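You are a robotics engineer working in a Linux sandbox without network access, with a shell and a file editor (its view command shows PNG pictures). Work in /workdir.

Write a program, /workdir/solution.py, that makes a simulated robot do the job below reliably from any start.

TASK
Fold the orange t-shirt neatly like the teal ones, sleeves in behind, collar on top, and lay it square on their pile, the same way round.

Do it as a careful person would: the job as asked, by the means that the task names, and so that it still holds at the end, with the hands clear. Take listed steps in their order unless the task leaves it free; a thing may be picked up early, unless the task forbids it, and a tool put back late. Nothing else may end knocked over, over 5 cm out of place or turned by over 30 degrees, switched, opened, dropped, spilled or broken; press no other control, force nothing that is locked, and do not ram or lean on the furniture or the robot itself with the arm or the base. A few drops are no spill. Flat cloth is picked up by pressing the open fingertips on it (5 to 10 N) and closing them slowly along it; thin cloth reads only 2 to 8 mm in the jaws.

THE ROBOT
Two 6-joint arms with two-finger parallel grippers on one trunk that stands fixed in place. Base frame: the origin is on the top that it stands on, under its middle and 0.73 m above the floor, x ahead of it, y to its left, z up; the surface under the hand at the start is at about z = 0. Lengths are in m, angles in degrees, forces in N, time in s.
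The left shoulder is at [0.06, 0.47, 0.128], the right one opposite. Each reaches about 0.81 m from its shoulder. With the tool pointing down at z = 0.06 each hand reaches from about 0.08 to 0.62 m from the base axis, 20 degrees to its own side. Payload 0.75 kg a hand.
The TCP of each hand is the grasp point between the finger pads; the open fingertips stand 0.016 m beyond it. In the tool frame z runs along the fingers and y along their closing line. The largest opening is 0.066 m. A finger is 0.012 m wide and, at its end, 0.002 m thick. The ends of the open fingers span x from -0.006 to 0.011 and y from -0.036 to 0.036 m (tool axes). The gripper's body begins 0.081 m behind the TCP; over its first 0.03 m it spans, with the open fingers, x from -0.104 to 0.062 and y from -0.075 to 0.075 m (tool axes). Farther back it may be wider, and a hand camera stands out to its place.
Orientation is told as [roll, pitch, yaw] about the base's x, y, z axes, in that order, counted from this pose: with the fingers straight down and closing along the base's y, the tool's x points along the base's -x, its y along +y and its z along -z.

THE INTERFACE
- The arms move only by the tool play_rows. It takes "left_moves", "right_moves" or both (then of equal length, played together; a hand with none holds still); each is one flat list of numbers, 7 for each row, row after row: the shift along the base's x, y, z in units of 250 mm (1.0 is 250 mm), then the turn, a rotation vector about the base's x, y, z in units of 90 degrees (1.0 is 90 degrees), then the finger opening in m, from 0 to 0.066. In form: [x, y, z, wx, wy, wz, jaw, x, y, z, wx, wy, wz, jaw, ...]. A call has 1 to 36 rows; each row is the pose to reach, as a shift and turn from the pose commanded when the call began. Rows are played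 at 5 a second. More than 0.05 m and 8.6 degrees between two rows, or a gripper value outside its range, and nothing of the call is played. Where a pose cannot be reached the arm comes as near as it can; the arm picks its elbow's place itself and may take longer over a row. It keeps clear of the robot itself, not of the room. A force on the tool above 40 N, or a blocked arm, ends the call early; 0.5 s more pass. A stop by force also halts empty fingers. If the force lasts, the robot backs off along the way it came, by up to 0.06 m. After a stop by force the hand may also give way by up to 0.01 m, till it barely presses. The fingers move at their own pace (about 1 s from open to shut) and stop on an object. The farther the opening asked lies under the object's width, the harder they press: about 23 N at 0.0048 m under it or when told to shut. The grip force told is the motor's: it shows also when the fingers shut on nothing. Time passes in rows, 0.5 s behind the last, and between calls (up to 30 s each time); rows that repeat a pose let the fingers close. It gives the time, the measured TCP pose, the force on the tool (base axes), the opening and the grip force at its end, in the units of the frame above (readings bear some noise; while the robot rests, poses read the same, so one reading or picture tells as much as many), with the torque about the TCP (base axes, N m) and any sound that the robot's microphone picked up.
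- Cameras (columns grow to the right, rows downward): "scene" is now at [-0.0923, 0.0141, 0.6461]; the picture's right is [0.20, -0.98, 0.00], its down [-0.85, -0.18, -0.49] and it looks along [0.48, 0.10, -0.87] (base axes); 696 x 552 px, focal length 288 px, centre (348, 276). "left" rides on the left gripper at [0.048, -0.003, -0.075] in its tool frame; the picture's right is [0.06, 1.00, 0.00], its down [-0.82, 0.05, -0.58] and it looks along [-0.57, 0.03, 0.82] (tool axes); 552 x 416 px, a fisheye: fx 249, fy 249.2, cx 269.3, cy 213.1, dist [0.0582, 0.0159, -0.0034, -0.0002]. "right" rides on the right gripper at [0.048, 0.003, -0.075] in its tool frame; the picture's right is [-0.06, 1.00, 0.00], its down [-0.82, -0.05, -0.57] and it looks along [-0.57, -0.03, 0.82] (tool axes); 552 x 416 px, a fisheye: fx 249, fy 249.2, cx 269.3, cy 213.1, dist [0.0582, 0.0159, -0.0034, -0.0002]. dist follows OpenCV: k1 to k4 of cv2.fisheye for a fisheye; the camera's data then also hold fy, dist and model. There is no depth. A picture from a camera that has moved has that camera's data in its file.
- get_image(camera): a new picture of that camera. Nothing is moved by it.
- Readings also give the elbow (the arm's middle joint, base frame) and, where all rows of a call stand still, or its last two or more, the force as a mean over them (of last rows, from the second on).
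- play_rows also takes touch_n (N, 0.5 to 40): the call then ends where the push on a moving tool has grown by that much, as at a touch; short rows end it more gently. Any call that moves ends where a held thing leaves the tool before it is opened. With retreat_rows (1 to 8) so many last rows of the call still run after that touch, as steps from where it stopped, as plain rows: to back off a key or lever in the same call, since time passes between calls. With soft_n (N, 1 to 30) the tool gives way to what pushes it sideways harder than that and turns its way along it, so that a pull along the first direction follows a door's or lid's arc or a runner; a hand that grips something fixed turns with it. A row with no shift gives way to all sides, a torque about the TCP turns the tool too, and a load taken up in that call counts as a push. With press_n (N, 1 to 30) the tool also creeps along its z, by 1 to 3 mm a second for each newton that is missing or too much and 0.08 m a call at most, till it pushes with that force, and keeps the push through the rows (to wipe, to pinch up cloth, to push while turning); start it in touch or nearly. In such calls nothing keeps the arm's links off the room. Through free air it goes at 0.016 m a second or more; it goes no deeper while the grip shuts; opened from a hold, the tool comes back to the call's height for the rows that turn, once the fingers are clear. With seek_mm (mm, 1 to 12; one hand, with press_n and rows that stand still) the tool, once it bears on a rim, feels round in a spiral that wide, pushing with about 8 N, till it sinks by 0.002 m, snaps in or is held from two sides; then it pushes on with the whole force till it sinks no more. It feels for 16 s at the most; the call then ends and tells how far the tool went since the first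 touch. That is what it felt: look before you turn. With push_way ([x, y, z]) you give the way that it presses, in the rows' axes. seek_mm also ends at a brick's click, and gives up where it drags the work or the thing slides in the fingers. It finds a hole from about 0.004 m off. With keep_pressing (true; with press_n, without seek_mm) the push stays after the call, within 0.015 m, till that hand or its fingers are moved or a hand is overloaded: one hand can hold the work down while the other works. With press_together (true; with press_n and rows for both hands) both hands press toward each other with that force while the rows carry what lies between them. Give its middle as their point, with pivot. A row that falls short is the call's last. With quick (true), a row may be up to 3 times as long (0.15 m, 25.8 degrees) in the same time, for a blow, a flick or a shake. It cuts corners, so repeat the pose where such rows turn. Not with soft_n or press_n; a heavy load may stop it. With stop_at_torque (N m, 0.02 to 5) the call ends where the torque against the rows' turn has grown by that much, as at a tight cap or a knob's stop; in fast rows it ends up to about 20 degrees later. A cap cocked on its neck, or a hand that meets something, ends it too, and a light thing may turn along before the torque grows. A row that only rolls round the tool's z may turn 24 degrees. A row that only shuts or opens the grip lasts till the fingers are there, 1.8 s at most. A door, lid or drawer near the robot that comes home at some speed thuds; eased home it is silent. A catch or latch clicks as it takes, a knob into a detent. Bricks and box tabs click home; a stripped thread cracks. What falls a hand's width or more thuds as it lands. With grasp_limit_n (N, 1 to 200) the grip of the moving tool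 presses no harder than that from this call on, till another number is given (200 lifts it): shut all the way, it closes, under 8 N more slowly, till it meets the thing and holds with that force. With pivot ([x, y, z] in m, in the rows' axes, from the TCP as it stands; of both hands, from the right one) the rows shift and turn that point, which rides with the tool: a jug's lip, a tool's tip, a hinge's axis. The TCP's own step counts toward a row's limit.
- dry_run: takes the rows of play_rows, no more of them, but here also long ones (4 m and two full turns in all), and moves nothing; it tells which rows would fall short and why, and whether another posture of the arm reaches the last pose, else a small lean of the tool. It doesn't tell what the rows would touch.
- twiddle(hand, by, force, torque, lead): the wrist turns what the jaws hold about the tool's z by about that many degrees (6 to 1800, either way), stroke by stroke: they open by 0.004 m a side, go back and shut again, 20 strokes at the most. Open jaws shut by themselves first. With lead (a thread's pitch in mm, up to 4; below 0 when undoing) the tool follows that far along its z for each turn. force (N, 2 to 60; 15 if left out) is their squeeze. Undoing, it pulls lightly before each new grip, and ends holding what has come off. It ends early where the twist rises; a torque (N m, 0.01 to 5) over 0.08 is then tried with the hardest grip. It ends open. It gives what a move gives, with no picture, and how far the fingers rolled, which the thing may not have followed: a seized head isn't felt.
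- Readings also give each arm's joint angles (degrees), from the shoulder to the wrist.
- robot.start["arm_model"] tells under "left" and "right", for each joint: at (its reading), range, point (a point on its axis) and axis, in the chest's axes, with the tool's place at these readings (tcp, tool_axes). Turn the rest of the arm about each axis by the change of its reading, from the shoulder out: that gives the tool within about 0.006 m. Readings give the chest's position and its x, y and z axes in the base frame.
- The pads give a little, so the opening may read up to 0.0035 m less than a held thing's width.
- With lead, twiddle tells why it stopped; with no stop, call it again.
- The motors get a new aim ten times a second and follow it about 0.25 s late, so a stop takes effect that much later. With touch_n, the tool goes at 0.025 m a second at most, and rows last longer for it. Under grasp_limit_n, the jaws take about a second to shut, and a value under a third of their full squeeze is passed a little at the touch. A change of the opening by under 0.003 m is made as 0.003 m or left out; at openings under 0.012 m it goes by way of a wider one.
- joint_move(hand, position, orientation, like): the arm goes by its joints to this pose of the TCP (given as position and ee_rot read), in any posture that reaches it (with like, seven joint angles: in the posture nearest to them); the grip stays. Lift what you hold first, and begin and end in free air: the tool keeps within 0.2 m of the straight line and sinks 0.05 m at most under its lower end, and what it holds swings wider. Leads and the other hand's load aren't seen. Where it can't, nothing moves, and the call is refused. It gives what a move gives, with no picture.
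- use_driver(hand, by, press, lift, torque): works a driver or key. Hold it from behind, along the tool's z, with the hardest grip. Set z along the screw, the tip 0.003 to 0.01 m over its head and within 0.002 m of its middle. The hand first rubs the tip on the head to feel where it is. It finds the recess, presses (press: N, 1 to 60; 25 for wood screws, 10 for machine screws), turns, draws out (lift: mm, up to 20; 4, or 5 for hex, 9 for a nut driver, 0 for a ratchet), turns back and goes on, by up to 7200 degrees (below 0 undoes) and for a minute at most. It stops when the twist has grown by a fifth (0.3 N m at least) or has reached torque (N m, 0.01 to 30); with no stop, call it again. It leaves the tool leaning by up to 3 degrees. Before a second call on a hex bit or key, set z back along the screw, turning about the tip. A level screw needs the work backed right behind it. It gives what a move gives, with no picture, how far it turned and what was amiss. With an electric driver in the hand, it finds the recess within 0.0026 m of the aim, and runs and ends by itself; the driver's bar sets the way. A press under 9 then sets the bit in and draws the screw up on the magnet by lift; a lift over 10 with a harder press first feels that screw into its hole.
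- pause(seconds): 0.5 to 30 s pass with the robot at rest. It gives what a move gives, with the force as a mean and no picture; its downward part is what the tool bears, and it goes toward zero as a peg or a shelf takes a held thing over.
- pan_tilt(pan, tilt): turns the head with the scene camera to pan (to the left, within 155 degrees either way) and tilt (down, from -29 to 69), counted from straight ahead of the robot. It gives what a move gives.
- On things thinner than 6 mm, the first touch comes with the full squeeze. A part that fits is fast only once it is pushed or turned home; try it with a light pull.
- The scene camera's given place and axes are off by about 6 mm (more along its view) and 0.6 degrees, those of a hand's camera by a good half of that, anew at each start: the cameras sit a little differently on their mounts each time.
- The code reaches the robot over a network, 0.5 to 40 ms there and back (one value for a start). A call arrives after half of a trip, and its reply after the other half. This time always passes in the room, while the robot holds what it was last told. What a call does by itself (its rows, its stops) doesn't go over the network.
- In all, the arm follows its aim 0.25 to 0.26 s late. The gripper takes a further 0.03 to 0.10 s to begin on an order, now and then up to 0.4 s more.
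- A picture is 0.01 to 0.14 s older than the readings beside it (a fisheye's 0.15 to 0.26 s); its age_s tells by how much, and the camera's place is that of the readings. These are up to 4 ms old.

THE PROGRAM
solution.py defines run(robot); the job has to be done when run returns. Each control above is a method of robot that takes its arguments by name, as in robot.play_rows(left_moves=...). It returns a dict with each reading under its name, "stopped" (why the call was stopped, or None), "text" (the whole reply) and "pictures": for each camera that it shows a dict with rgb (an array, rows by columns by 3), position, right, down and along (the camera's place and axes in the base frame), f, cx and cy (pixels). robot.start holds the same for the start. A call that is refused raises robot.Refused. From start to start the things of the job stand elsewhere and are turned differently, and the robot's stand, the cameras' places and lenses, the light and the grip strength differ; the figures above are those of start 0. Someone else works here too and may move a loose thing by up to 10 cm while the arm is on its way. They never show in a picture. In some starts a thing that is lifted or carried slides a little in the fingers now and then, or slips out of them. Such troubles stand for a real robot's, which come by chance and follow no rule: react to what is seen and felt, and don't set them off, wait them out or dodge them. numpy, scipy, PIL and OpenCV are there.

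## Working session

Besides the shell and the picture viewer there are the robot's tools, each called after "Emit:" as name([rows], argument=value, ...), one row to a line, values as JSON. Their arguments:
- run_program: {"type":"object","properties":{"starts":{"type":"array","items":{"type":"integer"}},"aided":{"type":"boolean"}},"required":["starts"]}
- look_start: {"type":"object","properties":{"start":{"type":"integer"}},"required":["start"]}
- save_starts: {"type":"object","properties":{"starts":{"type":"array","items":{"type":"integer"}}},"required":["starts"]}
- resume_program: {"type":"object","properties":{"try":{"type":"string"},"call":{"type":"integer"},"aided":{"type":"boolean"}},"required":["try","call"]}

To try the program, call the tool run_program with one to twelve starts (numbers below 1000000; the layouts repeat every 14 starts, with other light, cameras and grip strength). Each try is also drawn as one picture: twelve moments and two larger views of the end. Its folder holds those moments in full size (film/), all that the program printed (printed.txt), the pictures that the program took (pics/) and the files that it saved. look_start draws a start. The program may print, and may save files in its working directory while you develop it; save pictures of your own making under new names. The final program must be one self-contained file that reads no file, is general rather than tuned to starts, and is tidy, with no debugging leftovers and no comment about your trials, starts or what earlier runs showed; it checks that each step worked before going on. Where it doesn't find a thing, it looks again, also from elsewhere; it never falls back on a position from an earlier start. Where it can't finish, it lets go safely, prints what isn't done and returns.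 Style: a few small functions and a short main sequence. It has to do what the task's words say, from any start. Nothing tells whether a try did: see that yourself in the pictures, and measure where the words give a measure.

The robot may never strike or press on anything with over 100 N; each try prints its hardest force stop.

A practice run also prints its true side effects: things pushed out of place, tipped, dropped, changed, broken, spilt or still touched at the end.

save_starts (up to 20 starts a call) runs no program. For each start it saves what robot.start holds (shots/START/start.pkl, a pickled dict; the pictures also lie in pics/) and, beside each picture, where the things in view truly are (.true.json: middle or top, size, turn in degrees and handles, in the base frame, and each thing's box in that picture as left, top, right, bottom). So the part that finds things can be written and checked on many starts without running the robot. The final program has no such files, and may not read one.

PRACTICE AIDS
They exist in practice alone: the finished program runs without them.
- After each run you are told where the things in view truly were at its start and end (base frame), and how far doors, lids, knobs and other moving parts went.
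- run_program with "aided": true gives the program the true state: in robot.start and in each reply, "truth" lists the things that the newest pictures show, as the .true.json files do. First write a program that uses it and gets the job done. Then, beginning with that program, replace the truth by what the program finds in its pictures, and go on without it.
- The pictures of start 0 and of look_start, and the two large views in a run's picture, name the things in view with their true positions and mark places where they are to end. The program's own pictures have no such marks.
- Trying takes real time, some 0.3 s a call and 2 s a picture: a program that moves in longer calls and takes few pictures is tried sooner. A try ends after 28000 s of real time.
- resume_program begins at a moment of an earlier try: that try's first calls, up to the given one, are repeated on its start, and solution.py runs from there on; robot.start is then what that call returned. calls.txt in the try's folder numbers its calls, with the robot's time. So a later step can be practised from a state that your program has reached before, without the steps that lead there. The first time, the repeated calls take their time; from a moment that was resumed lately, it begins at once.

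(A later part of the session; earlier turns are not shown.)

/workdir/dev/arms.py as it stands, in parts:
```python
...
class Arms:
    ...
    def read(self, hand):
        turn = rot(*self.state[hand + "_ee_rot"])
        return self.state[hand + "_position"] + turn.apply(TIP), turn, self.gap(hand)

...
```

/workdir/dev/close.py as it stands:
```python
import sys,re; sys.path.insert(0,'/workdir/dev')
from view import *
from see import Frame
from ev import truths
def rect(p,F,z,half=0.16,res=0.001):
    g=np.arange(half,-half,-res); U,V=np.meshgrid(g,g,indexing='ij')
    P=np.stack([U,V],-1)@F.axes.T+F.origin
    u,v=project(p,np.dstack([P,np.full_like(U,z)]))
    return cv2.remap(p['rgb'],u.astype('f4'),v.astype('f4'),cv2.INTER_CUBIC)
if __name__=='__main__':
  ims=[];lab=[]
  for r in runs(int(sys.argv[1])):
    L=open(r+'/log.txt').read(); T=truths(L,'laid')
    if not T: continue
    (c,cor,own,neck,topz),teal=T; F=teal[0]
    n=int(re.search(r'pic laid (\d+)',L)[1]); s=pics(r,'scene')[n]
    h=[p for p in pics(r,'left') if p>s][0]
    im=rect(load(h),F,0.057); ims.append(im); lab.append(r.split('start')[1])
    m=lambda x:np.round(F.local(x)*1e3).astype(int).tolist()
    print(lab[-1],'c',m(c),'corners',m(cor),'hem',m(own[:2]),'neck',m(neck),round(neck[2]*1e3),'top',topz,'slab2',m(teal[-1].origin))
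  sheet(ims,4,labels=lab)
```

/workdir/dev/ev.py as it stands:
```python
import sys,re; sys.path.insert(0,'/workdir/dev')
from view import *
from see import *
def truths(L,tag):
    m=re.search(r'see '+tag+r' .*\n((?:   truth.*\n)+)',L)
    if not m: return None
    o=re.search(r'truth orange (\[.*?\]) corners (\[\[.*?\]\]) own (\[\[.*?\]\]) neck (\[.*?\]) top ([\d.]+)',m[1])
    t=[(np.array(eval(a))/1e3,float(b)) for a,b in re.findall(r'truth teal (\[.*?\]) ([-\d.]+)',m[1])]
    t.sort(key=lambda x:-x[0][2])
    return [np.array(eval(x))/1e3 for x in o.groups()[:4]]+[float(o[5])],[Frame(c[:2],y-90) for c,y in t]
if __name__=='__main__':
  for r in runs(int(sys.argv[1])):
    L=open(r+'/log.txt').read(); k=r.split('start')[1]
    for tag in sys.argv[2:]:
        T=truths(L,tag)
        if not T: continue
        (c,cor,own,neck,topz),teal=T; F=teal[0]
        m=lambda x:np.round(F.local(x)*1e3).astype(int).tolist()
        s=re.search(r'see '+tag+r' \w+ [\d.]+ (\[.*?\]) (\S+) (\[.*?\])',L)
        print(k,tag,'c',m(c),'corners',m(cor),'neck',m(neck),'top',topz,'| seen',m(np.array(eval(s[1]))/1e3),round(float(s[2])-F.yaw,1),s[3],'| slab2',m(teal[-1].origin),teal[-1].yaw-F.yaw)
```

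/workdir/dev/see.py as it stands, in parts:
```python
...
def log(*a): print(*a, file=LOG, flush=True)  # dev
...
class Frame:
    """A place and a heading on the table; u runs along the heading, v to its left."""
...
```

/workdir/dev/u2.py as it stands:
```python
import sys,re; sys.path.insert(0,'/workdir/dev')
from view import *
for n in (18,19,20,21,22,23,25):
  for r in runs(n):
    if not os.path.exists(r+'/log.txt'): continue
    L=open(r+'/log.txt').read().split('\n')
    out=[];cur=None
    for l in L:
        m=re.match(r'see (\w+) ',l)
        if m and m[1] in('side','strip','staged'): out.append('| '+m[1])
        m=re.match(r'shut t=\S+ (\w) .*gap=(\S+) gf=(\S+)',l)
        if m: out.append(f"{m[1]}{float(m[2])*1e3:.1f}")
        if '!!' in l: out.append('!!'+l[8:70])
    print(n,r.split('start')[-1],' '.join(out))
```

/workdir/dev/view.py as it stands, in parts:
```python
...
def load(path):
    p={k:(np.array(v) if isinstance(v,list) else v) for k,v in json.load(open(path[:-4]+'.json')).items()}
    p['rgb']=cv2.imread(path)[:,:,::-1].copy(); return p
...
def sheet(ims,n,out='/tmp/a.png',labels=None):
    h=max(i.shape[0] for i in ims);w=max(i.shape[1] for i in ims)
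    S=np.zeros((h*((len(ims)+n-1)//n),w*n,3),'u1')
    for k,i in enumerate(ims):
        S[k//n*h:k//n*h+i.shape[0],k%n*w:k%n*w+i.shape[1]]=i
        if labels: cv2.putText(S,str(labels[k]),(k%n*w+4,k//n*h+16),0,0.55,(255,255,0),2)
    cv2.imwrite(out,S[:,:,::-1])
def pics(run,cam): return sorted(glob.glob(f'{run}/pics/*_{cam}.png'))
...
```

Emit:
run_program(starts=[131,132,133,134,135,136,137,138,139,141,142,144], aided=true)

```text
start 131: the program ran to its end; ended at 146 s after 99 calls; force stops 0; side effects: none; picture: runs/033_start131/film.png
truly, at the start (base frame, m): orange t-shirt middle [0.291, 0.0, 0.002], its own corners (two of the hem, then the upper outer ends) [[0.054, 0.159, 0.002], [0.065, -0.174, 0.002], [0.415, -0.248, 0.003], [0.397, 0.256, 0.003]], the middle of its top edge [0.494, 0.007, 0.002], 100% lying open; folded teal t-shirt middle [0.33, 0.392, 0.031], turned 101.0 degrees; folded teal t-shirt middle [0.331, 0.382, 0.01], turned 99.0 degrees
truly, at the end (base frame, m): orange t-shirt middle [0.341, 0.392, 0.053], its own corners (two of the hem, then the upper outer ends) [[0.243, 0.347, 0.051], [0.235, 0.416, 0.051], [0.322, 0.332, 0.055], [0.35, 0.379, 0.061]], the middle of its top edge [0.232, 0.375, 0.047], 27% lying open; folded teal t-shirt middle [0.344, 0.396, 0.031], turned 98.0 degrees; folded teal t-shirt middle [0.342, 0.389, 0.01], turned 98.0 degrees
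The shirt lies folded on the pile

start 132: the program ran to its end; ended at 146 s after 100 calls; force stops 0; side effects: none; picture: runs/033_start132/film.png
truly, at the start (base frame, m): orange t-shirt middle [0.291, 0.0, 0.002], its own corners (two of the hem, then the upper outer ends) [[0.054, 0.159, 0.002], [0.065, -0.174, 0.002], [0.415, -0.248, 0.003], [0.397, 0.256, 0.003]], the middle of its top edge [0.494, 0.007, 0.002], 100% lying open; folded teal t-shirt middle [0.298, 0.426, 0.031], turned 104.0 degrees; folded teal t-shirt middle [0.299, 0.417, 0.01], turned 101.0 degrees
truly, at the end (base frame, m): orange t-shirt middle [0.32, 0.426, 0.053], its own corners (two of the hem, then the upper outer ends) [[0.24, 0.378, 0.051], [0.228, 0.418, 0.052], [0.266, 0.381, 0.055], [0.295, 0.435, 0.061]], the middle of its top edge [0.214, 0.403, 0.044], 28% lying open; folded teal t-shirt middle [0.307, 0.427, 0.031], turned 101.0 degrees; folded teal t-shirt middle [0.304, 0.419, 0.01], turned 103.0 degrees
The shirt lies folded on the pile

start 133: the program ran to its end; ended at 153 s after 97 calls; force stops 0; side effects: none; picture: runs/033_start133/film.png
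truly, at the start (base frame, m): orange t-shirt middle [0.291, 0.0, 0.002], its own corners (two of the hem, then the upper outer ends) [[0.054, 0.159, 0.002], [0.065, -0.174, 0.002], [0.415, -0.248, 0.003], [0.397, 0.256, 0.003]], the middle of its top edge [0.494, 0.007, 0.002], 100% lying open; folded teal t-shirt middle [0.286, 0.418, 0.031], turned 90.0 degrees; folded teal t-shirt middle [0.287, 0.416, 0.01], turned 88.0 degrees
truly, at the end (base frame, m): orange t-shirt middle [0.317, 0.408, 0.054], its own corners (two of the hem, then the upper outer ends) [[0.218, 0.4, 0.052], [0.222, 0.437, 0.052], [0.297, 0.408, 0.064], [0.301, 0.398, 0.061]], the middle of its top edge [0.213, 0.422, 0.045], 25% lying open; folded teal t-shirt middle [0.302, 0.411, 0.031], turned 87.0 degrees; folded teal t-shirt middle [0.303, 0.415, 0.01], turned 86.0 degrees
The shirt lies folded on the pile

start 134: the program ran to its end; ended at 142 s after 97 calls; force stops 0; side effects: none; picture: runs/033_start134/film.png
truly, at the start (base frame, m): orange t-shirt middle [0.291, 0.0, 0.002], its own corners (two of the hem, then the upper outer ends) [[0.054, 0.159, 0.002], [0.065, -0.174, 0.002], [0.415, -0.248, 0.003], [0.397, 0.256, 0.003]], the middle of its top edge [0.494, 0.007, 0.002], 100% lying open; folded teal t-shirt middle [0.354, 0.435, 0.031], turned 86.0 degrees; folded teal t-shirt middle [0.355, 0.435, 0.01], turned 84.0 degrees
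truly, at the end (base frame, m): orange t-shirt middle [0.385, 0.421, 0.053], its own corners (two of the hem, then the upper outer ends) [[0.28, 0.387, 0.048], [0.3, 0.472, 0.052], [0.334, 0.398, 0.051], [0.367, 0.442, 0.057]], the middle of its top edge [0.275, 0.451, 0.043], 29% lying open; folded teal t-shirt middle [0.374, 0.424, 0.031], turned 81.0 degrees; folded teal t-shirt middle [0.374, 0.428, 0.01], turned 83.0 degrees
The shirt lies folded on the pile

start 135: the program ran to its end; ended at 146 s after 99 calls; force stops 0; side effects: none; picture: runs/033_start135/film.png
truly, at the start (base frame, m): orange t-shirt middle [0.291, 0.0, 0.002], its own corners (two of the hem, then the upper outer ends) [[0.054, 0.159, 0.002], [0.065, -0.174, 0.002], [0.415, -0.248, 0.003], [0.397, 0.256, 0.003]], the middle of its top edge [0.494, 0.007, 0.002], 100% lying open; folded teal t-shirt middle [0.312, 0.388, 0.031], turned 84.0 degrees; folded teal t-shirt middle [0.314, 0.391, 0.01], turned 81.0 degrees
truly, at the end (base frame, m): orange t-shirt middle [0.33, 0.391, 0.053], its own corners (two of the hem, then the upper outer ends) [[0.223, 0.392, 0.05], [0.229, 0.445, 0.051], [0.3, 0.329, 0.055], [0.298, 0.463, 0.051]], the middle of its top edge [0.221, 0.4, 0.052], 26% lying open; folded teal t-shirt middle [0.314, 0.398, 0.031], turned 80.0 degrees; folded teal t-shirt middle [0.316, 0.406, 0.01], turned 80.0 degrees
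The shirt lies folded on the pile

start 136: the program ran to its end; ended at 150 s after 101 calls; force stops 0; side effects: none; picture: runs/033_start136/film.png
truly, at the start (base frame, m): orange t-shirt middle [0.291, 0.0, 0.002], its own corners (two of the hem, then the upper outer ends) [[0.054, 0.159, 0.002], [0.065, -0.174, 0.002], [0.415, -0.248, 0.003], [0.397, 0.256, 0.003]], the middle of its top edge [0.494, 0.007, 0.002], 100% lying open; folded teal t-shirt middle [0.342, 0.417, 0.031], turned 98.0 degrees; folded teal t-shirt middle [0.342, 0.409, 0.01], turned 95.0 degrees
truly, at the end (base frame, m): orange t-shirt middle [0.358, 0.411, 0.053], its own corners (two of the hem, then the upper outer ends) [[0.266, 0.382, 0.052], [0.271, 0.404, 0.056], [0.302, 0.37, 0.055], [0.309, 0.441, 0.051]], the middle of its top edge [0.251, 0.4, 0.047], 28% lying open; folded teal t-shirt middle [0.345, 0.41, 0.031], turned 96.0 degrees; folded teal t-shirt middle [0.342, 0.403, 0.01], turned 96.0 degrees
The shirt lies folded on the pile

start 137: the program ran to its end; ended at 150 s after 106 calls; force stops 0; side effects: none; picture: runs/033_start137/film.png
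truly, at the start (base frame, m): orange t-shirt middle [0.291, 0.0, 0.002], its own corners (two of the hem, then the upper outer ends) [[0.054, 0.159, 0.002], [0.065, -0.174, 0.002], [0.415, -0.248, 0.003], [0.397, 0.256, 0.003]], the middle of its top edge [0.494, 0.007, 0.002], 100% lying open; folded teal t-shirt middle [0.365, 0.432, 0.031], turned 73.0 degrees; folded teal t-shirt middle [0.366, 0.427, 0.01], turned 70.0 degrees
truly, at the end (base frame, m): orange t-shirt middle [0.39, 0.406, 0.053], its own corners (two of the hem, then the upper outer ends) [[0.293, 0.441, 0.052], [0.32, 0.485, 0.052], [0.324, 0.397, 0.055], [0.362, 0.412, 0.059]], the middle of its top edge [0.282, 0.435, 0.056], 28% lying open; folded teal t-shirt middle [0.378, 0.423, 0.031], turned 61.0 degrees; folded teal t-shirt middle [0.379, 0.414, 0.01], turned 65.0 degrees
The shirt lies folded on the pile

start 138: the program ran to its end; ended at 143 s after 100 calls; force stops 0; side effects: none; picture: runs/033_start138/film.png
truly, at the start (base frame, m): orange t-shirt middle [0.291, 0.0, 0.002], its own corners (two of the hem, then the upper outer ends) [[0.054, 0.159, 0.002], [0.065, -0.174, 0.002], [0.415, -0.248, 0.003], [0.397, 0.256, 0.003]], the middle of its top edge [0.494, 0.007, 0.002], 100% lying open; folded teal t-shirt middle [0.311, 0.4, 0.031], turned 72.0 degrees; folded teal t-shirt middle [0.313, 0.395, 0.01], turned 70.0 degrees
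truly, at the end (base frame, m): orange t-shirt middle [0.329, 0.378, 0.053], its own corners (two of the hem, then the upper outer ends) [[0.227, 0.397, 0.052], [0.246, 0.442, 0.05], [0.292, 0.36, 0.054], [0.32, 0.442, 0.05]], the middle of its top edge [0.225, 0.41, 0.051], 26% lying open; folded teal t-shirt middle [0.322, 0.382, 0.031], turned 68.0 degrees; folded teal t-shirt middle [0.322, 0.381, 0.01], turned 68.0 degrees
The shirt lies folded on the pile

start 139: the program ran to its end; ended at 148 s after 97 calls; force stops 0; side effects: none; picture: runs/033_start139/film.png
truly, at the start (base frame, m): orange t-shirt middle [0.291, 0.0, 0.002], its own corners (two of the hem, then the upper outer ends) [[0.054, 0.159, 0.002], [0.065, -0.174, 0.002], [0.415, -0.248, 0.003], [0.397, 0.256, 0.003]], the middle of its top edge [0.494, 0.007, 0.002], 100% lying open; folded teal t-shirt middle [0.356, 0.444, 0.031], turned 73.0 degrees; folded teal t-shirt middle [0.358, 0.44, 0.01], turned 70.0 degrees
truly, at the end (base frame, m): orange t-shirt middle [0.386, 0.429, 0.053], its own corners (two of the hem, then the upper outer ends) [[0.296, 0.477, 0.052], [0.309, 0.506, 0.052], [0.348, 0.414, 0.054], [0.374, 0.495, 0.05]], the middle of its top edge [0.291, 0.473, 0.055], 25% lying open; folded teal t-shirt middle [0.38, 0.427, 0.031], turned 66.0 degrees; folded teal t-shirt middle [0.383, 0.424, 0.01], turned 66.0 degrees
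The shirt lies folded on the pile

start 141: the program ran to its end; ended at 150 s after 99 calls; force stops 0; side effects: none; picture: runs/033_start141/film.png
truly, at the start (base frame, m): orange t-shirt middle [0.291, 0.0, 0.002], its own corners (two of the hem, then the upper outer ends) [[0.054, 0.159, 0.002], [0.065, -0.174, 0.002], [0.415, -0.248, 0.003], [0.397, 0.256, 0.003]], the middle of its top edge [0.494, 0.007, 0.002], 100% lying open; folded teal t-shirt middle [0.305, 0.4, 0.031], turned 111.0 degrees; folded teal t-shirt middle [0.307, 0.396, 0.01], turned 108.0 degrees
truly, at the end (base frame, m): orange t-shirt middle [0.363, 0.405, 0.054], its own corners (two of the hem, then the upper outer ends) [[0.273, 0.373, 0.054], [0.266, 0.412, 0.053], [0.333, 0.363, 0.055], [0.312, 0.457, 0.052]], the middle of its top edge [0.254, 0.394, 0.046], 26% lying open; folded teal t-shirt middle [0.347, 0.407, 0.031], turned 100.0 degrees; folded teal t-shirt middle [0.346, 0.402, 0.01], turned 100.0 degrees
The shirt lies folded on the pile

start 142: the program ran to its end; ended at 160 s after 109 calls; force stops 0; side effects: none; picture: runs/033_start142/film.png
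truly, at the start (base frame, m): orange t-shirt middle [0.291, 0.0, 0.002], its own corners (two of the hem, then the upper outer ends) [[0.054, 0.159, 0.002], [0.065, -0.174, 0.002], [0.415, -0.248, 0.003], [0.397, 0.256, 0.003]], the middle of its top edge [0.494, 0.007, 0.002], 100% lying open; folded teal t-shirt middle [0.283, 0.381, 0.031], turned 84.0 degrees; folded teal t-shirt middle [0.285, 0.383, 0.01], turned 81.0 degrees
truly, at the end (base frame, m): orange t-shirt middle [0.315, 0.374, 0.053], its own corners (two of the hem, then the upper outer ends) [[0.213, 0.373, 0.052], [0.234, 0.409, 0.052], [0.278, 0.345, 0.056], [0.279, 0.432, 0.053]], the middle of its top edge [0.206, 0.385, 0.05], 27% lying open; folded teal t-shirt middle [0.298, 0.377, 0.031], turned 81.0 degrees; folded teal t-shirt middle [0.297, 0.38, 0.01], turned 83.0 degrees
The shirt lies folded on the pile

start 144: the program ran to its end; ended at 156 s after 101 calls; force stops 0; side effects: none; picture: runs/033_start144/film.png
truly, at the start (base frame, m): orange t-shirt middle [0.291, -0.1, 0.002], its own corners (two of the hem, then the upper outer ends) [[0.054, 0.059, 0.002], [0.065, -0.274, 0.002], [0.415, -0.348, 0.003], [0.397, 0.156, 0.003]], the middle of its top edge [0.494, -0.093, 0.002], 100% lying open; folded teal t-shirt middle [0.268, 0.3, 0.031], turned 113.0 degrees; folded teal t-shirt middle [0.271, 0.298, 0.01], turned 110.0 degrees
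truly, at the end (base frame, m): orange t-shirt middle [0.288, 0.301, 0.052], its own corners (two of the hem, then the upper outer ends) [[0.219, 0.224, 0.051], [0.186, 0.291, 0.05], [0.252, 0.258, 0.052], [0.22, 0.326, 0.052]], the middle of its top edge [0.187, 0.26, 0.043], 29% lying open; folded teal t-shirt middle [0.273, 0.298, 0.031], turned 109.0 degrees; folded teal t-shirt middle [0.278, 0.298, 0.01], turned 109.0 degrees; clothes peg middle [0.39, 0.56, 0.005], turned 110.0 degrees; clothes peg middle [0.31, 0.58, 0.005], turned 55.0 degrees; clothes peg middle [0.22, 0.56, 0.005], turned 165.0 degrees
The shirt lies folded on the pile
```

```bash
cd /workdir; sed -i 's/for n in (18,19,20,21,22,23,25)/for n in map(int,sys.argv[1:])/' dev/u2.py; python3 dev/u2.py 33; grep -c "TROUBLE\|FAILED" runs/033_*/log.txt | tr '\n' ' '; python3 dev/close.py 33
```

```text
33 131 | side l3.6 r3.9 | side r4.2 l3.4 | strip l7.8 r8.1 | staged l7.6 r7.6
33 132 | side l3.5 r3.5 | side r6.0 l3.2 | strip l8.0 r8.0 | staged l7.0 r7.3
33 133 | side l4.0 r3.0 | side r5.0 l3.6 | strip l6.6 r7.9 | staged l7.9 r7.3
33 134 | side l3.6 r3.2 | side r4.0 l3.2 | strip l6.5 r7.2 | staged l8.3 r8.6
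33 135 | side l3.3 r3.3 | side r3.7 l3.0 | strip l5.9 r6.7 | staged l7.8 r8.1
33 136 | side l3.4 r3.4 | side r3.0 l4.2 | strip l7.2 r6.5 | staged l8.4 r6.8
33 137 | side l3.7 r3.2 | side r3.6 l3.3 | strip l6.3 r6.5 | staged l7.8 r7.5
33 138 | side l4.0 r3.5 | side r4.5 l5.0 | strip l6.5 r6.3 | staged l6.0 r7.7
33 139 | side l4.0 r3.6 | side r4.4 l3.0 | strip l6.4 r6.6 | staged l8.0 r8.0
33 141 | side l4.1 r3.4 | side r4.1 l3.4 | strip l6.4 r6.7 | staged l6.3 r8.0
33 142 | side l3.7 r3.6 | side r3.1 l3.1 | strip l6.6 r7.1 | staged l7.8 r7.5
33 144 | side l3.8 r3.4 | side r3.0 l3.0 | strip l7.2 r6.5 | staged l6.8 r6.1
runs/033_start131/log.txt:0 runs/033_start132/log.txt:0 runs/033_start133/log.txt:0 runs/033_start134/log.txt:0 runs/033_start135/log.txt:2 runs/033_start136/log.txt:0 runs/033_start137/log.txt:0 runs/033_start138/log.txt:0 runs/033_start139/log.txt:0 runs/033_start141/log.txt:0 runs/033_start142/log.txt:0 runs/033_start144/log.txt:0 131 c [-3, -5] corners [[89, 79], [-108, 86], [-100, -106], [90, -84]] hem [[-107, -38], [-105, 32]] neck [-114, -8] 48 top 0.073 slab2 [4, 9]
132 c [13, -6] corners [[111, 77], [-84, 101], [-84, -103], [110, -86]] hem [[-74, -38], [-79, 5]] neck [-95, -6] 44 top 0.072 slab2 [5, 9]
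133 c [15, -5] corners [[116, 76], [-82, 85], [-84, -94], [108, -88]] hem [[-83, -19], [-80, 18]] neck [-88, 3] 45 top 0.077 slab2 [3, 10]
134 c [10, -2] corners [[103, 80], [-91, 98], [-77, -111], [104, -86]] hem [[-87, -53], [-80, 35]] neck [-102, 10] 43 top 0.076 slab2 [3, 9]
135 c [17, -6] corners [[107, 81], [-91, 86], [-79, -102], [116, -83]] hem [[-88, -24], [-92, 30]] neck [-91, -16] 52 top 0.071 slab2 [5, 8]
136 c [13, -4] corners [[114, 76], [-81, 106], [-79, -110], [110, -82]] hem [[-81, -22], [-75, -1]] neck [-94, -3] 47 top 0.075 slab2 [4, 8]
137 c [19, -10] corners [[111, 75], [-77, 95], [-95, -92], [117, -88]] hem [[-82, -26], [-80, 25]] neck [-88, -37] 55 top 0.075 slab2 [5, 11]
138 c [8, -2] corners [[105, 82], [-85, 92], [-94, -88], [102, -88]] hem [[-94, -23], [-93, 26]] neck [-100, -11] 51 top 0.073 slab2 [1, 8]
139 c [5, 3] corners [[108, 74], [-93, 95], [-97, -81], [88, -85]] hem [[-97, 9], [-96, 41]] neck [-100, 4] 56 top 0.075 slab2 [5, 9]
141 c [16, -4] corners [[118, 70], [-88, 91], [-83, -97], [111, -80]] hem [[-78, -22], [-79, 18]] neck [-93, 2] 47 top 0.076 slab2 [4, 9]
142 c [16, -3] corners [[121, 74], [-74, 97], [-86, -97], [108, -94]] hem [[-85, -17], [-68, 21]] neck [-92, -8] 51 top 0.074 slab2 [3, 10]
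144 c [15, -4] corners [[109, 86], [-83, 100], [-79, -108], [118, -84]] hem [[-75, -57], [-84, 20]] neck [-94, -11] 44 top 0.073 slab2 [10, 8]
```

View /tmp/a.png

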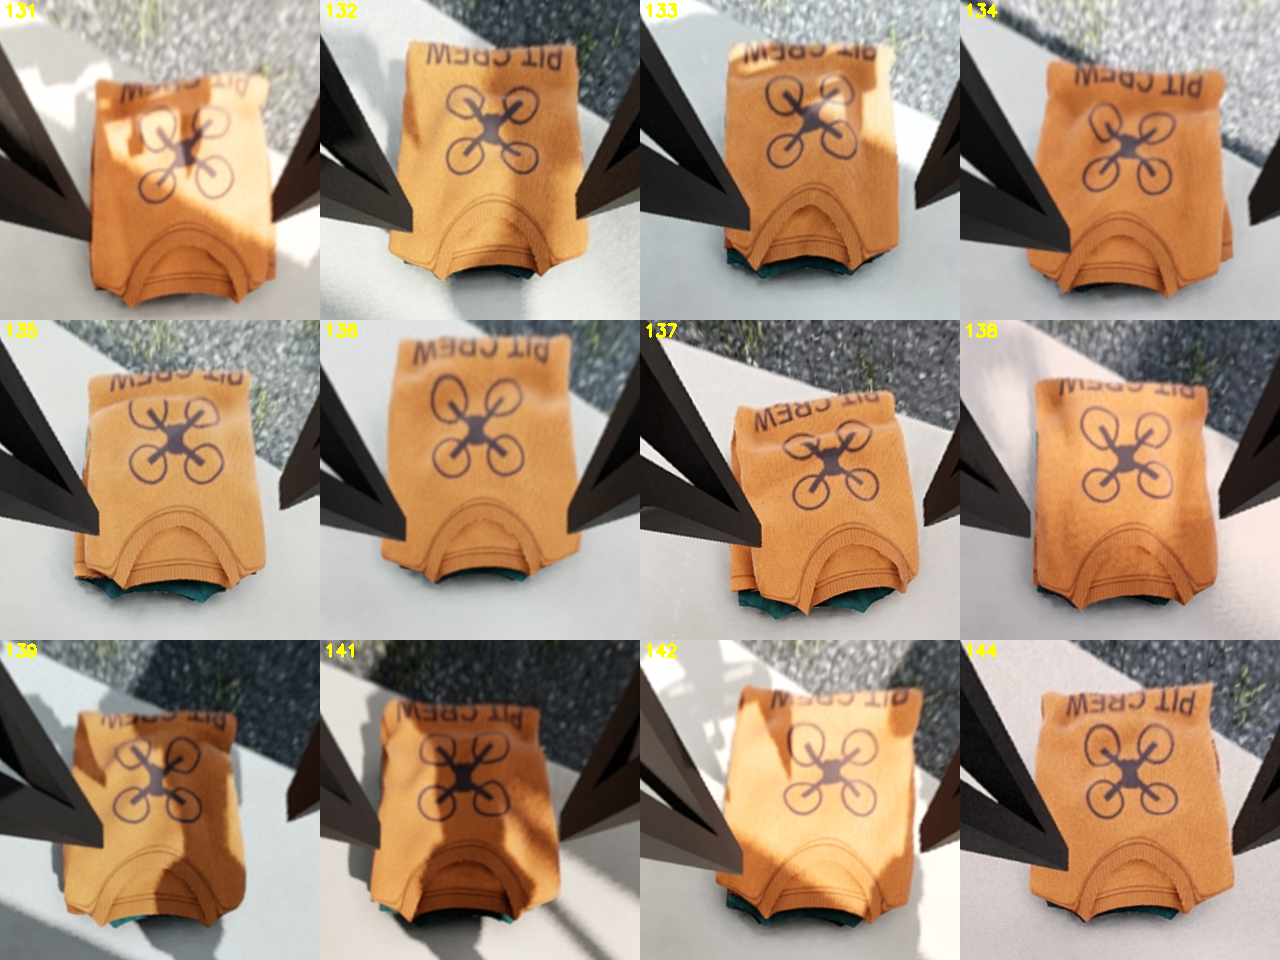

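```bash
cd /workdir && for s in 137 131; do echo == $s; sed -n '/see strip/,/see back/p' runs/033_start$s/log.txt | grep -v "pic \|truth teal\|^press\|^low\|^pushed\|push left\|astray" | cut -c1-210; done; grep -B3 -A3 FAILED runs/033_start135/log.txt | cut -c1-200
```

```text
== 137
see strip orange 37.2 [285, -2] 2.3 [442, 173] fill 0.983 collar 14
   truth orange [289, -2, 8] corners [[476, 89, 8], [58, 85, 8], [72, -102, 3], [481, -72, 21]] own [[58, 16, 2], [68, -33, 1], [412, 30, 5], [393, -4, 13]] neck [483, 11, 2] top 0.027
  align hand [0.5 3.8 3.5] [ 4.1 -2.5 -4.3] [0.9 1.8] 275
  align hand [ 1.8 -3.6 -4.5] [-4.7 -2.3  0.5] [0.8 1.4] 257
  print [6, 1] 0.63
  print [9, -9] 0.37
shut t=46.0 l tip=[281, 41, 11] aim=[281, 43, 2] rot=[-1.1, -34.2, -87.2] F=[0.3, -2.9, 7.1] gap=0.0063 gf=17.4
shut t=46.0 r tip=[281, -45, 15] aim=[281, -47, 6] rot=[0.7, -34.3, 91.9] F=[-0.5, 2.4, 9.4] gap=0.0065 gf=11.2
down t=51.6 l tip=[134, 38, 32] aim=[132, 37, 22] rot=[-0.6, -33.9, -87.5] F=[0.9, -1.9, 3.2] gap=0.0061 gf=16.7
down t=51.6 r tip=[132, -54, 32] aim=[132, -53, 22] rot=[0.6, -33.8, 92.4] F=[0.9, 1.0, 3.4] gap=0.0042 gf=26.9
see halfdone orange 56.8 [225, -8] 0.4 [222, 187] fill 0.917 collar 14
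   truth orange [196, -6, 16] corners [[311, 82, 8], [117, 78, 27], [112, -85, 18], [314, -85, 11]] own [[168, 17, 1], [172, -28, 1], [255, 26, 5], [236, -1, 21]] neck [316, 3, 2] top 0.041
see packet orange 56.8 [220, -7] -179.5 [212, 181] fill 0.93 collar -13
   truth orange [196, -6, 16] corners [[311, 82, 8], [117, 78, 27], [112, -85, 18], [314, -85, 11]] own [[168, 17, 1], [172, -28, 1], [255, 26, 5], [236, -1, 21]] neck [316, 3, 2] top 0.041
  twist [158, 74, 150458]
  align hand [15.9 -9.8 -4. ] [-0.3 -3.8  0.3] [1.1 2. ] 178
turned t=68.0 r tip=[110, -135, 12] aim=[104, -140, 0] rot=[-0.6, -0.5, 169.7] F=[5.0, 5.0, 17.2] gap=0.0655 gf=0.1
see packet orange 73.8 [115, -148] 32.2 [225, 185] fill 0.914 collar -11
   truth orange [125, -131, 15] corners [[153, -22, 19], [-16, -131, 11], [78, -270, 6], [237, -158, 25]] own [[162, -134, 1], [133, -100, 1], [90, -191, 5], [96, -157, 18]] neck [29, -207, 2] top 0.041
  twist [-3, 4, 2190]
see push teal 73.8 [374, 429] -17.0 [212, 187] fill 0.943 collar -7
   truth orange [125, -131, 15] corners [[153, -22, 19], [-16, -131, 11], [78, -270, 6], [237, -158, 25]] own [[162, -134, 1], [133, -100, 1], [90, -191, 5], [96, -157, 18]] neck [29, -207, 2] top 0.041
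  align hand [-12.2   1.9   0.8] [ 0.9 -0.9 -2.5] [0.8 1.1] 72
see work teal 88.7 [366, -26] 26.4 [215, 185] fill 0.939 collar -5
   truth orange [125, -131, 15] corners [[153, -22, 19], [-16, -131, 11], [78, -270, 6], [237, -158, 25]] own [[162, -134, 1], [133, -100, 1], [90, -191, 5], [96, -157, 18]] neck [29, -207, 2] top 0.041
see packet orange 88.7 [115, -148] 32.1 [225, 185] fill 0.914 collar -11
   truth orange [125, -131, 15] corners [[153, -22, 19], [-16, -131, 11], [78, -270, 6], [237, -158, 25]] own [[162, -134, 1], [133, -100, 1], [90, -191, 5], [96, -157, 18]] neck [29, -207, 2] top 0.041
  twist [21, 2, 5702]
  align hand [ 19.6 -13.5  -5.2] [ 2.1 -3.4  1.4] [1.2 1.9] 172
turned t=94.0 r tip=[82, -139, 14] aim=[78, -145, 0] rot=[1.9, -1.9, 26.3] F=[4.4, 6.7, 18.8] gap=0.0655 gf=0.0
see packet orange 96.7 [97, -160] 28.1 [229, 186] fill 0.905 collar -10
   truth orange [110, -144, 14] corners [[145, -35, 20], [-33, -136, 11], [53, -280, 6], [220, -178, 25]] own [[148, -148, 1], [122, -112, 1], [69, -203, 5], [78, -167, 17]] neck [7, -215, 2] top 0.04
  twist [0, -1, 1714]
see staged orange 96.7 [97, -160] 28.0 [229, 187] fill 0.904 collar -10
   truth orange [110, -144, 14] corners [[145, -35, 20], [-33, -136, 11], [53, -280, 6], [220, -178, 25]] own [[148, -148, 1], [122, -112, 1], [69, -203, 5], [78, -167, 17]] neck [7, -215, 2] top 0.04
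  align hand [11.3 -0.3 -4.4] [ 3.3  4.  -2.1] [1.1 1.9] 126
  align hand [ 4.1  4.2 -1.9] [-7.2 -0.6  1.8] [ 1.6 25.7] 164
shut t=106.8 l tip=[159, -66, 11] aim=[161, -64, 3] rot=[-1.3, -34.2, -62.1] F=[0.9, -0.4, 6.3] gap=0.0078 gf=10.5
shut t=106.8 r tip=[211, -155, 17] aim=[214, -155, 13] rot=[1.7, -34.0, 116.9] F=[1.2, 3.0, 4.8] gap=0.0075 gf=19.1
laid t=111.5 l tip=[395, 47, 70] aim=[399, 46, 67] rot=[-7.0, -33.0, -60.7] F=[-3.3, 2.5, 1.2] gap=0.0067 gf=7.3
laid t=111.5 r tip=[444, -48, 68] aim=[449, -47, 67] rot=[7.7, -33.2, 112.8] F=[-11.9, -7.8, -0.1] gap=0.0069 gf=18.2
see held orange 111.5 [344, -39] 31.1 [221, 201] fill 0.884 collar 11
   truth orange [347, -34, 54] corners [[386, 79, 70], [216, 10, 35], [288, -161, 51], [456, -67, 73]] own [[268, -97, 52], [245, -51, 52], [321, -95, 55], [328, -54, 59]] neck [266, -109, 55] top 0.08
  offset [-26, -1, 4459]
see held orange 112.8 [359, -33] 29.5 [221, 200] fill 0.878 collar 11
   truth orange [364, -30, 53] corners [[410, 80, 69], [233, 24, 42], [296, -153, 52], [471, -70, 72]] own [[280, -87, 52], [260, -39, 52], [333, -88, 56], [344, -48, 58]] neck [279, -99, 55] top 0.079
  offset [-10, -2, 154]
see laid orange 119.9 [371, -29] 26.6 [232, 198] fill 0.867 collar 24
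   truth orange [376, -26, 53] corners [[424, 90, 55], [245, 28, 43], [308, -148, 48], [498, -55, 58]] own [[292, -83, 52], [272, -36, 52], [345, -85, 55], [355, -45, 59]] neck [291, -96, 55] top 0.075
  laid [3, -5, 227]
see back orange 124.3 [372, -29] 26.4 [233, 198] fill 0.862 collar 24
== 131
see strip orange 39.8 [268, -1] 2.2 [425, 168] fill 0.965 collar 14
   truth orange [291, 4, 8] corners [[483, 85, 9], [62, 85, 10], [72, -95, 15], [480, -66, 1]] own [[60, 20, 2], [76, -36, 2], [397, 60, 5], [365, 19, 18]] neck [485, 16, 2] top 0.027
  align hand [3.8 2.3 3.7] [6.4 0.5 0.4] [0.8 1.5] 275
  align hand [ 1.4 -1.  -1.3] [-5.5 -2.   1.9] [0.7 1.1] 237
  print [-13, 2] 0.69
  print [-19, -9] 0.72
shut t=49.5 l tip=[278, 44, 11] aim=[277, 46, 0] rot=[-0.7, -34.4, -87.6] F=[0.7, -3.0, 8.9] gap=0.0078 gf=12.1
shut t=49.5 r tip=[289, -47, 15] aim=[289, -48, 6] rot=[1.0, -33.9, 92.0] F=[0.8, 1.0, 6.3] gap=0.0081 gf=8.5
down t=54.9 l tip=[148, 40, 33] aim=[147, 41, 22] rot=[-0.9, -33.8, -87.9] F=[2.4, -1.4, 3.5] gap=0.0073 gf=11.1
down t=54.9 r tip=[159, -54, 30] aim=[160, -53, 22] rot=[1.0, -33.6, 92.2] F=[0.3, 0.6, 2.9] gap=0.0076 gf=8.2
see halfdone orange 60.9 [228, 0] 2.1 [216, 176] fill 0.924 collar 14
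   truth orange [217, 5, 16] corners [[335, 82, 7], [134, 80, 17], [145, -82, 32], [332, -76, 1]] own [[189, 40, 1], [199, -14, 1], [251, 61, 24], [224, 18, 29]] neck [338, 11, 2] top 0.043
see packet orange 60.9 [223, 0] -177.1 [206, 172] fill 0.923 collar -14
   truth orange [217, 5, 16] corners [[335, 82, 7], [134, 80, 17], [145, -82, 32], [332, -76, 1]] own [[189, 40, 1], [199, -14, 1], [251, 61, 24], [224, 18, 29]] neck [338, 11, 2] top 0.043
  twist [164, 79, 152898]
  align hand [-6.9 -0.  -5.8] [-0.7 -6.  -0.1] [0.9 1.8] 179
turned t=72.0 r tip=[133, -147, 12] aim=[127, -150, 0] rot=[0.1, -0.5, 167.0] F=[5.0, 0.6, 14.9] gap=0.0658 gf=0.0
see packet orange 77.2 [121, -151] 34.1 [219, 171] fill 0.926 collar -11
   truth orange [151, -141, 15] corners [[168, -29, 31], [9, -131, 2], [87, -270, 8], [261, -161, 18]] own [[199, -155, 1], [155, -117, 1], [150, -208, 18], [153, -155, 25]] neck [48, -211, 2] top 0.042
  twist [0, -2, 4105]
see push teal 77.2 [319, 377] 11.2 [207, 177] fill 0.928 collar -6
   truth orange [151, -141, 15] corners [[168, -29, 31], [9, -131, 2], [87, -270, 8], [261, -161, 18]] own [[199, -155, 1], [155, -117, 1], [150, -208, 18], [153, -155, 25]] neck [48, -211, 2] top 0.042
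  align hand [-7.1 -5.4 -1.5] [ 1.2  0.1 -0.7] [1.  1.7] 76
see work teal 90.7 [386, 6] 32.3 [207, 178] fill 0.939 collar -4
   truth orange [151, -141, 15] corners [[168, -29, 31], [9, -131, 2], [87, -270, 8], [261, -161, 18]] own [[199, -155, 1], [155, -117, 1], [150, -208, 18], [153, -155, 25]] neck [48, -211, 2] top 0.042
see packet orange 90.7 [121, -151] 34.1 [219, 172] fill 0.918 collar -13
   truth orange [151, -141, 15] corners [[168, -29, 31], [9, -131, 2], [87, -270, 8], [261, -161, 18]] own [[199, -155, 1], [155, -117, 1], [150, -208, 18], [153, -155, 25]] neck [48, -211, 2] top 0.042
  twist [-8, 8, 1871]
see staged orange 90.7 [121, -151] 34.2 [219, 172] fill 0.918 collar -13
   truth orange [151, -141, 15] corners [[168, -29, 31], [9, -131, 2], [87, -270, 8], [261, -161, 18]] own [[199, -155, 1], [155, -117, 1], [150, -208, 18], [153, -155, 25]] neck [48, -211, 2] top 0.042
  align hand [ 0.2 -1.9 -3. ] [ 3.   6.  -1.4] [1.2 1.9] 176
  align hand [-17.5  -1.   -5.9] [-7.4 -1.3  1.6] [1.2 4.5] 191
shut t=101.2 l tip=[180, -53, 14] aim=[181, -51, 5] rot=[-1.4, -34.1, -55.9] F=[1.0, -2.4, 7.6] gap=0.0076 gf=19.9
shut t=101.2 r tip=[251, -133, 19] aim=[254, -133, 13] rot=[2.0, -34.3, 123.0] F=[-1.1, 1.7, 6.2] gap=0.0076 gf=13.8
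laid t=105.9 l tip=[418, 82, 75] aim=[420, 82, 67] rot=[-6.9, -33.1, -54.7] F=[1.0, -1.5, 3.4] gap=0.007 gf=19.3
laid t=105.9 r tip=[487, -4, 69] aim=[490, -2, 67] rot=[-10.8, -37.0, 129.3] F=[2.3, 1.6, 3.4] gap=0.007 gf=12.4
see held orange 105.9 [360, -10] 34.2 [215, 178] fill 0.894 collar -4
   truth orange [390, -4, 54] corners [[408, 109, 79], [258, 11, 29], [368, -139, 33], [507, -18, 52]] own [[324, -89, 49], [286, -32, 47], [401, -65, 55], [405, -11, 61]] neck [302, -68, 45] top 0.09
  offset [-31, 1, 3510]
see held orange 107.2 [378, -1] 32.0 [221, 178] fill 0.876 collar 3
   truth orange [406, 2, 53] corners [[430, 116, 73], [271, 23, 35], [379, -134, 39], [522, -18, 51]] own [[337, -80, 51], [300, -22, 51], [414, -59, 55], [420, -6, 61]] neck [315, -59, 47] top 0.084
  offset [-11, -2, 1084]
see laid orange 114.7 [387, 2] 33.2 [216, 179] fill 0.915 collar -2
   truth orange [417, 7, 53] corners [[451, 127, 67], [280, 29, 38], [389, -130, 40], [538, -11, 55]] own [[347, -76, 51], [311, -16, 51], [424, -55, 55], [430, -1, 61]] neck [325, -54, 48] top 0.073
  laid [-2, -3, 902]
see back orange 118.7 [387, 2] 33.2 [216, 179] fill 0.914 collar -4
  home [130, 370, -39760] clearance 0
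  push right u [-10, -10] yaws [34, 31, 29, 26, 24, 22, 19, 17] from [401, 3] goal [327, 161]
  align hand [22.4  8.5  2.3] [-3.1 -0.4 -0.5] [ 5.5 13. ] 136
  astray 0 346 ALIGN FAILED
low t=124.4 r tip=[470, -117, 5] aim=[472, -114, 0] rot=[1.7, -20.3, 123.4] F=[1.9, -1.0, 6.0] gap=0.0651 gf=0.0
pushed t=128.3 r tip=[352, 63, 15] aim=[351, 68, 12] rot=[1.9, -20.0, 106.3] F=[-6.7, -12.1, 1.2] gap=0.0655 gf=0.0
see mid orange 133.0 [334, 153] 22.0 [211, 169] fill 0.977 collar -3
--
  home [56, 221, -26018] clearance 0
  push left u [-12, -12] yaws [20, 16, 12, 8, 5, 2, -1, -4, -6] from [327, 156] goal [304, 383]
  align hand [17.9  1.2  2.1] [-0.4 -3.5  0.7] [ 8.3 19.8] 139
  astray 0 344 ALIGN FAILED
low t=138.4 l tip=[360, 43, 8] aim=[362, 39, 0] rot=[-1.0, -16.7, 109.8] F=[1.6, -0.3, 11.4] gap=0.064 gf=0.1
pushed t=142.7 l tip=[280, 307, 6] aim=[285, 304, 8] rot=[0.5, -17.8, 83.7] F=[3.5, -5.3, -2.1] gap=0.064 gf=0.1
see end orange 146.3 [312, 385] -5.3 [210, 167] fill 0.952 collar -4
```

```bash
cd /workdir && python3 - <<'E'
import sys,re; sys.path.insert(0,'/workdir/dev')
from view import *
from close import rect
from see import Frame
ims=[];lab=[]
for s in (137,135,134,131):
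    r=f'runs/033_start{s}'; L=open(r+'/log.txt').read()
    for tag,z in (('strip',0.005),('halfdone',0.02),('staged',0.02),('held',0.055),('laid',0.055)):
        n=int(re.search(rf'pic {tag} (\d+)',L)[1]); m=re.search(rf'see {tag} \w+ \S+ (\[.*?\]) (\S+)',L)
        F=Frame(np.array(eval(m[1]))/1e3,float(m[2]))
        ims.append(rect(load(pics(r,'scene')[n]),F,z,0.24 if tag=='strip' else 0.16,0.0016 if tag=='strip' else 0.0016*2/3)); lab.append(f'{s} {tag}')
sheet(ims,5,labels=lab)
E
```

```text
(no output)
```

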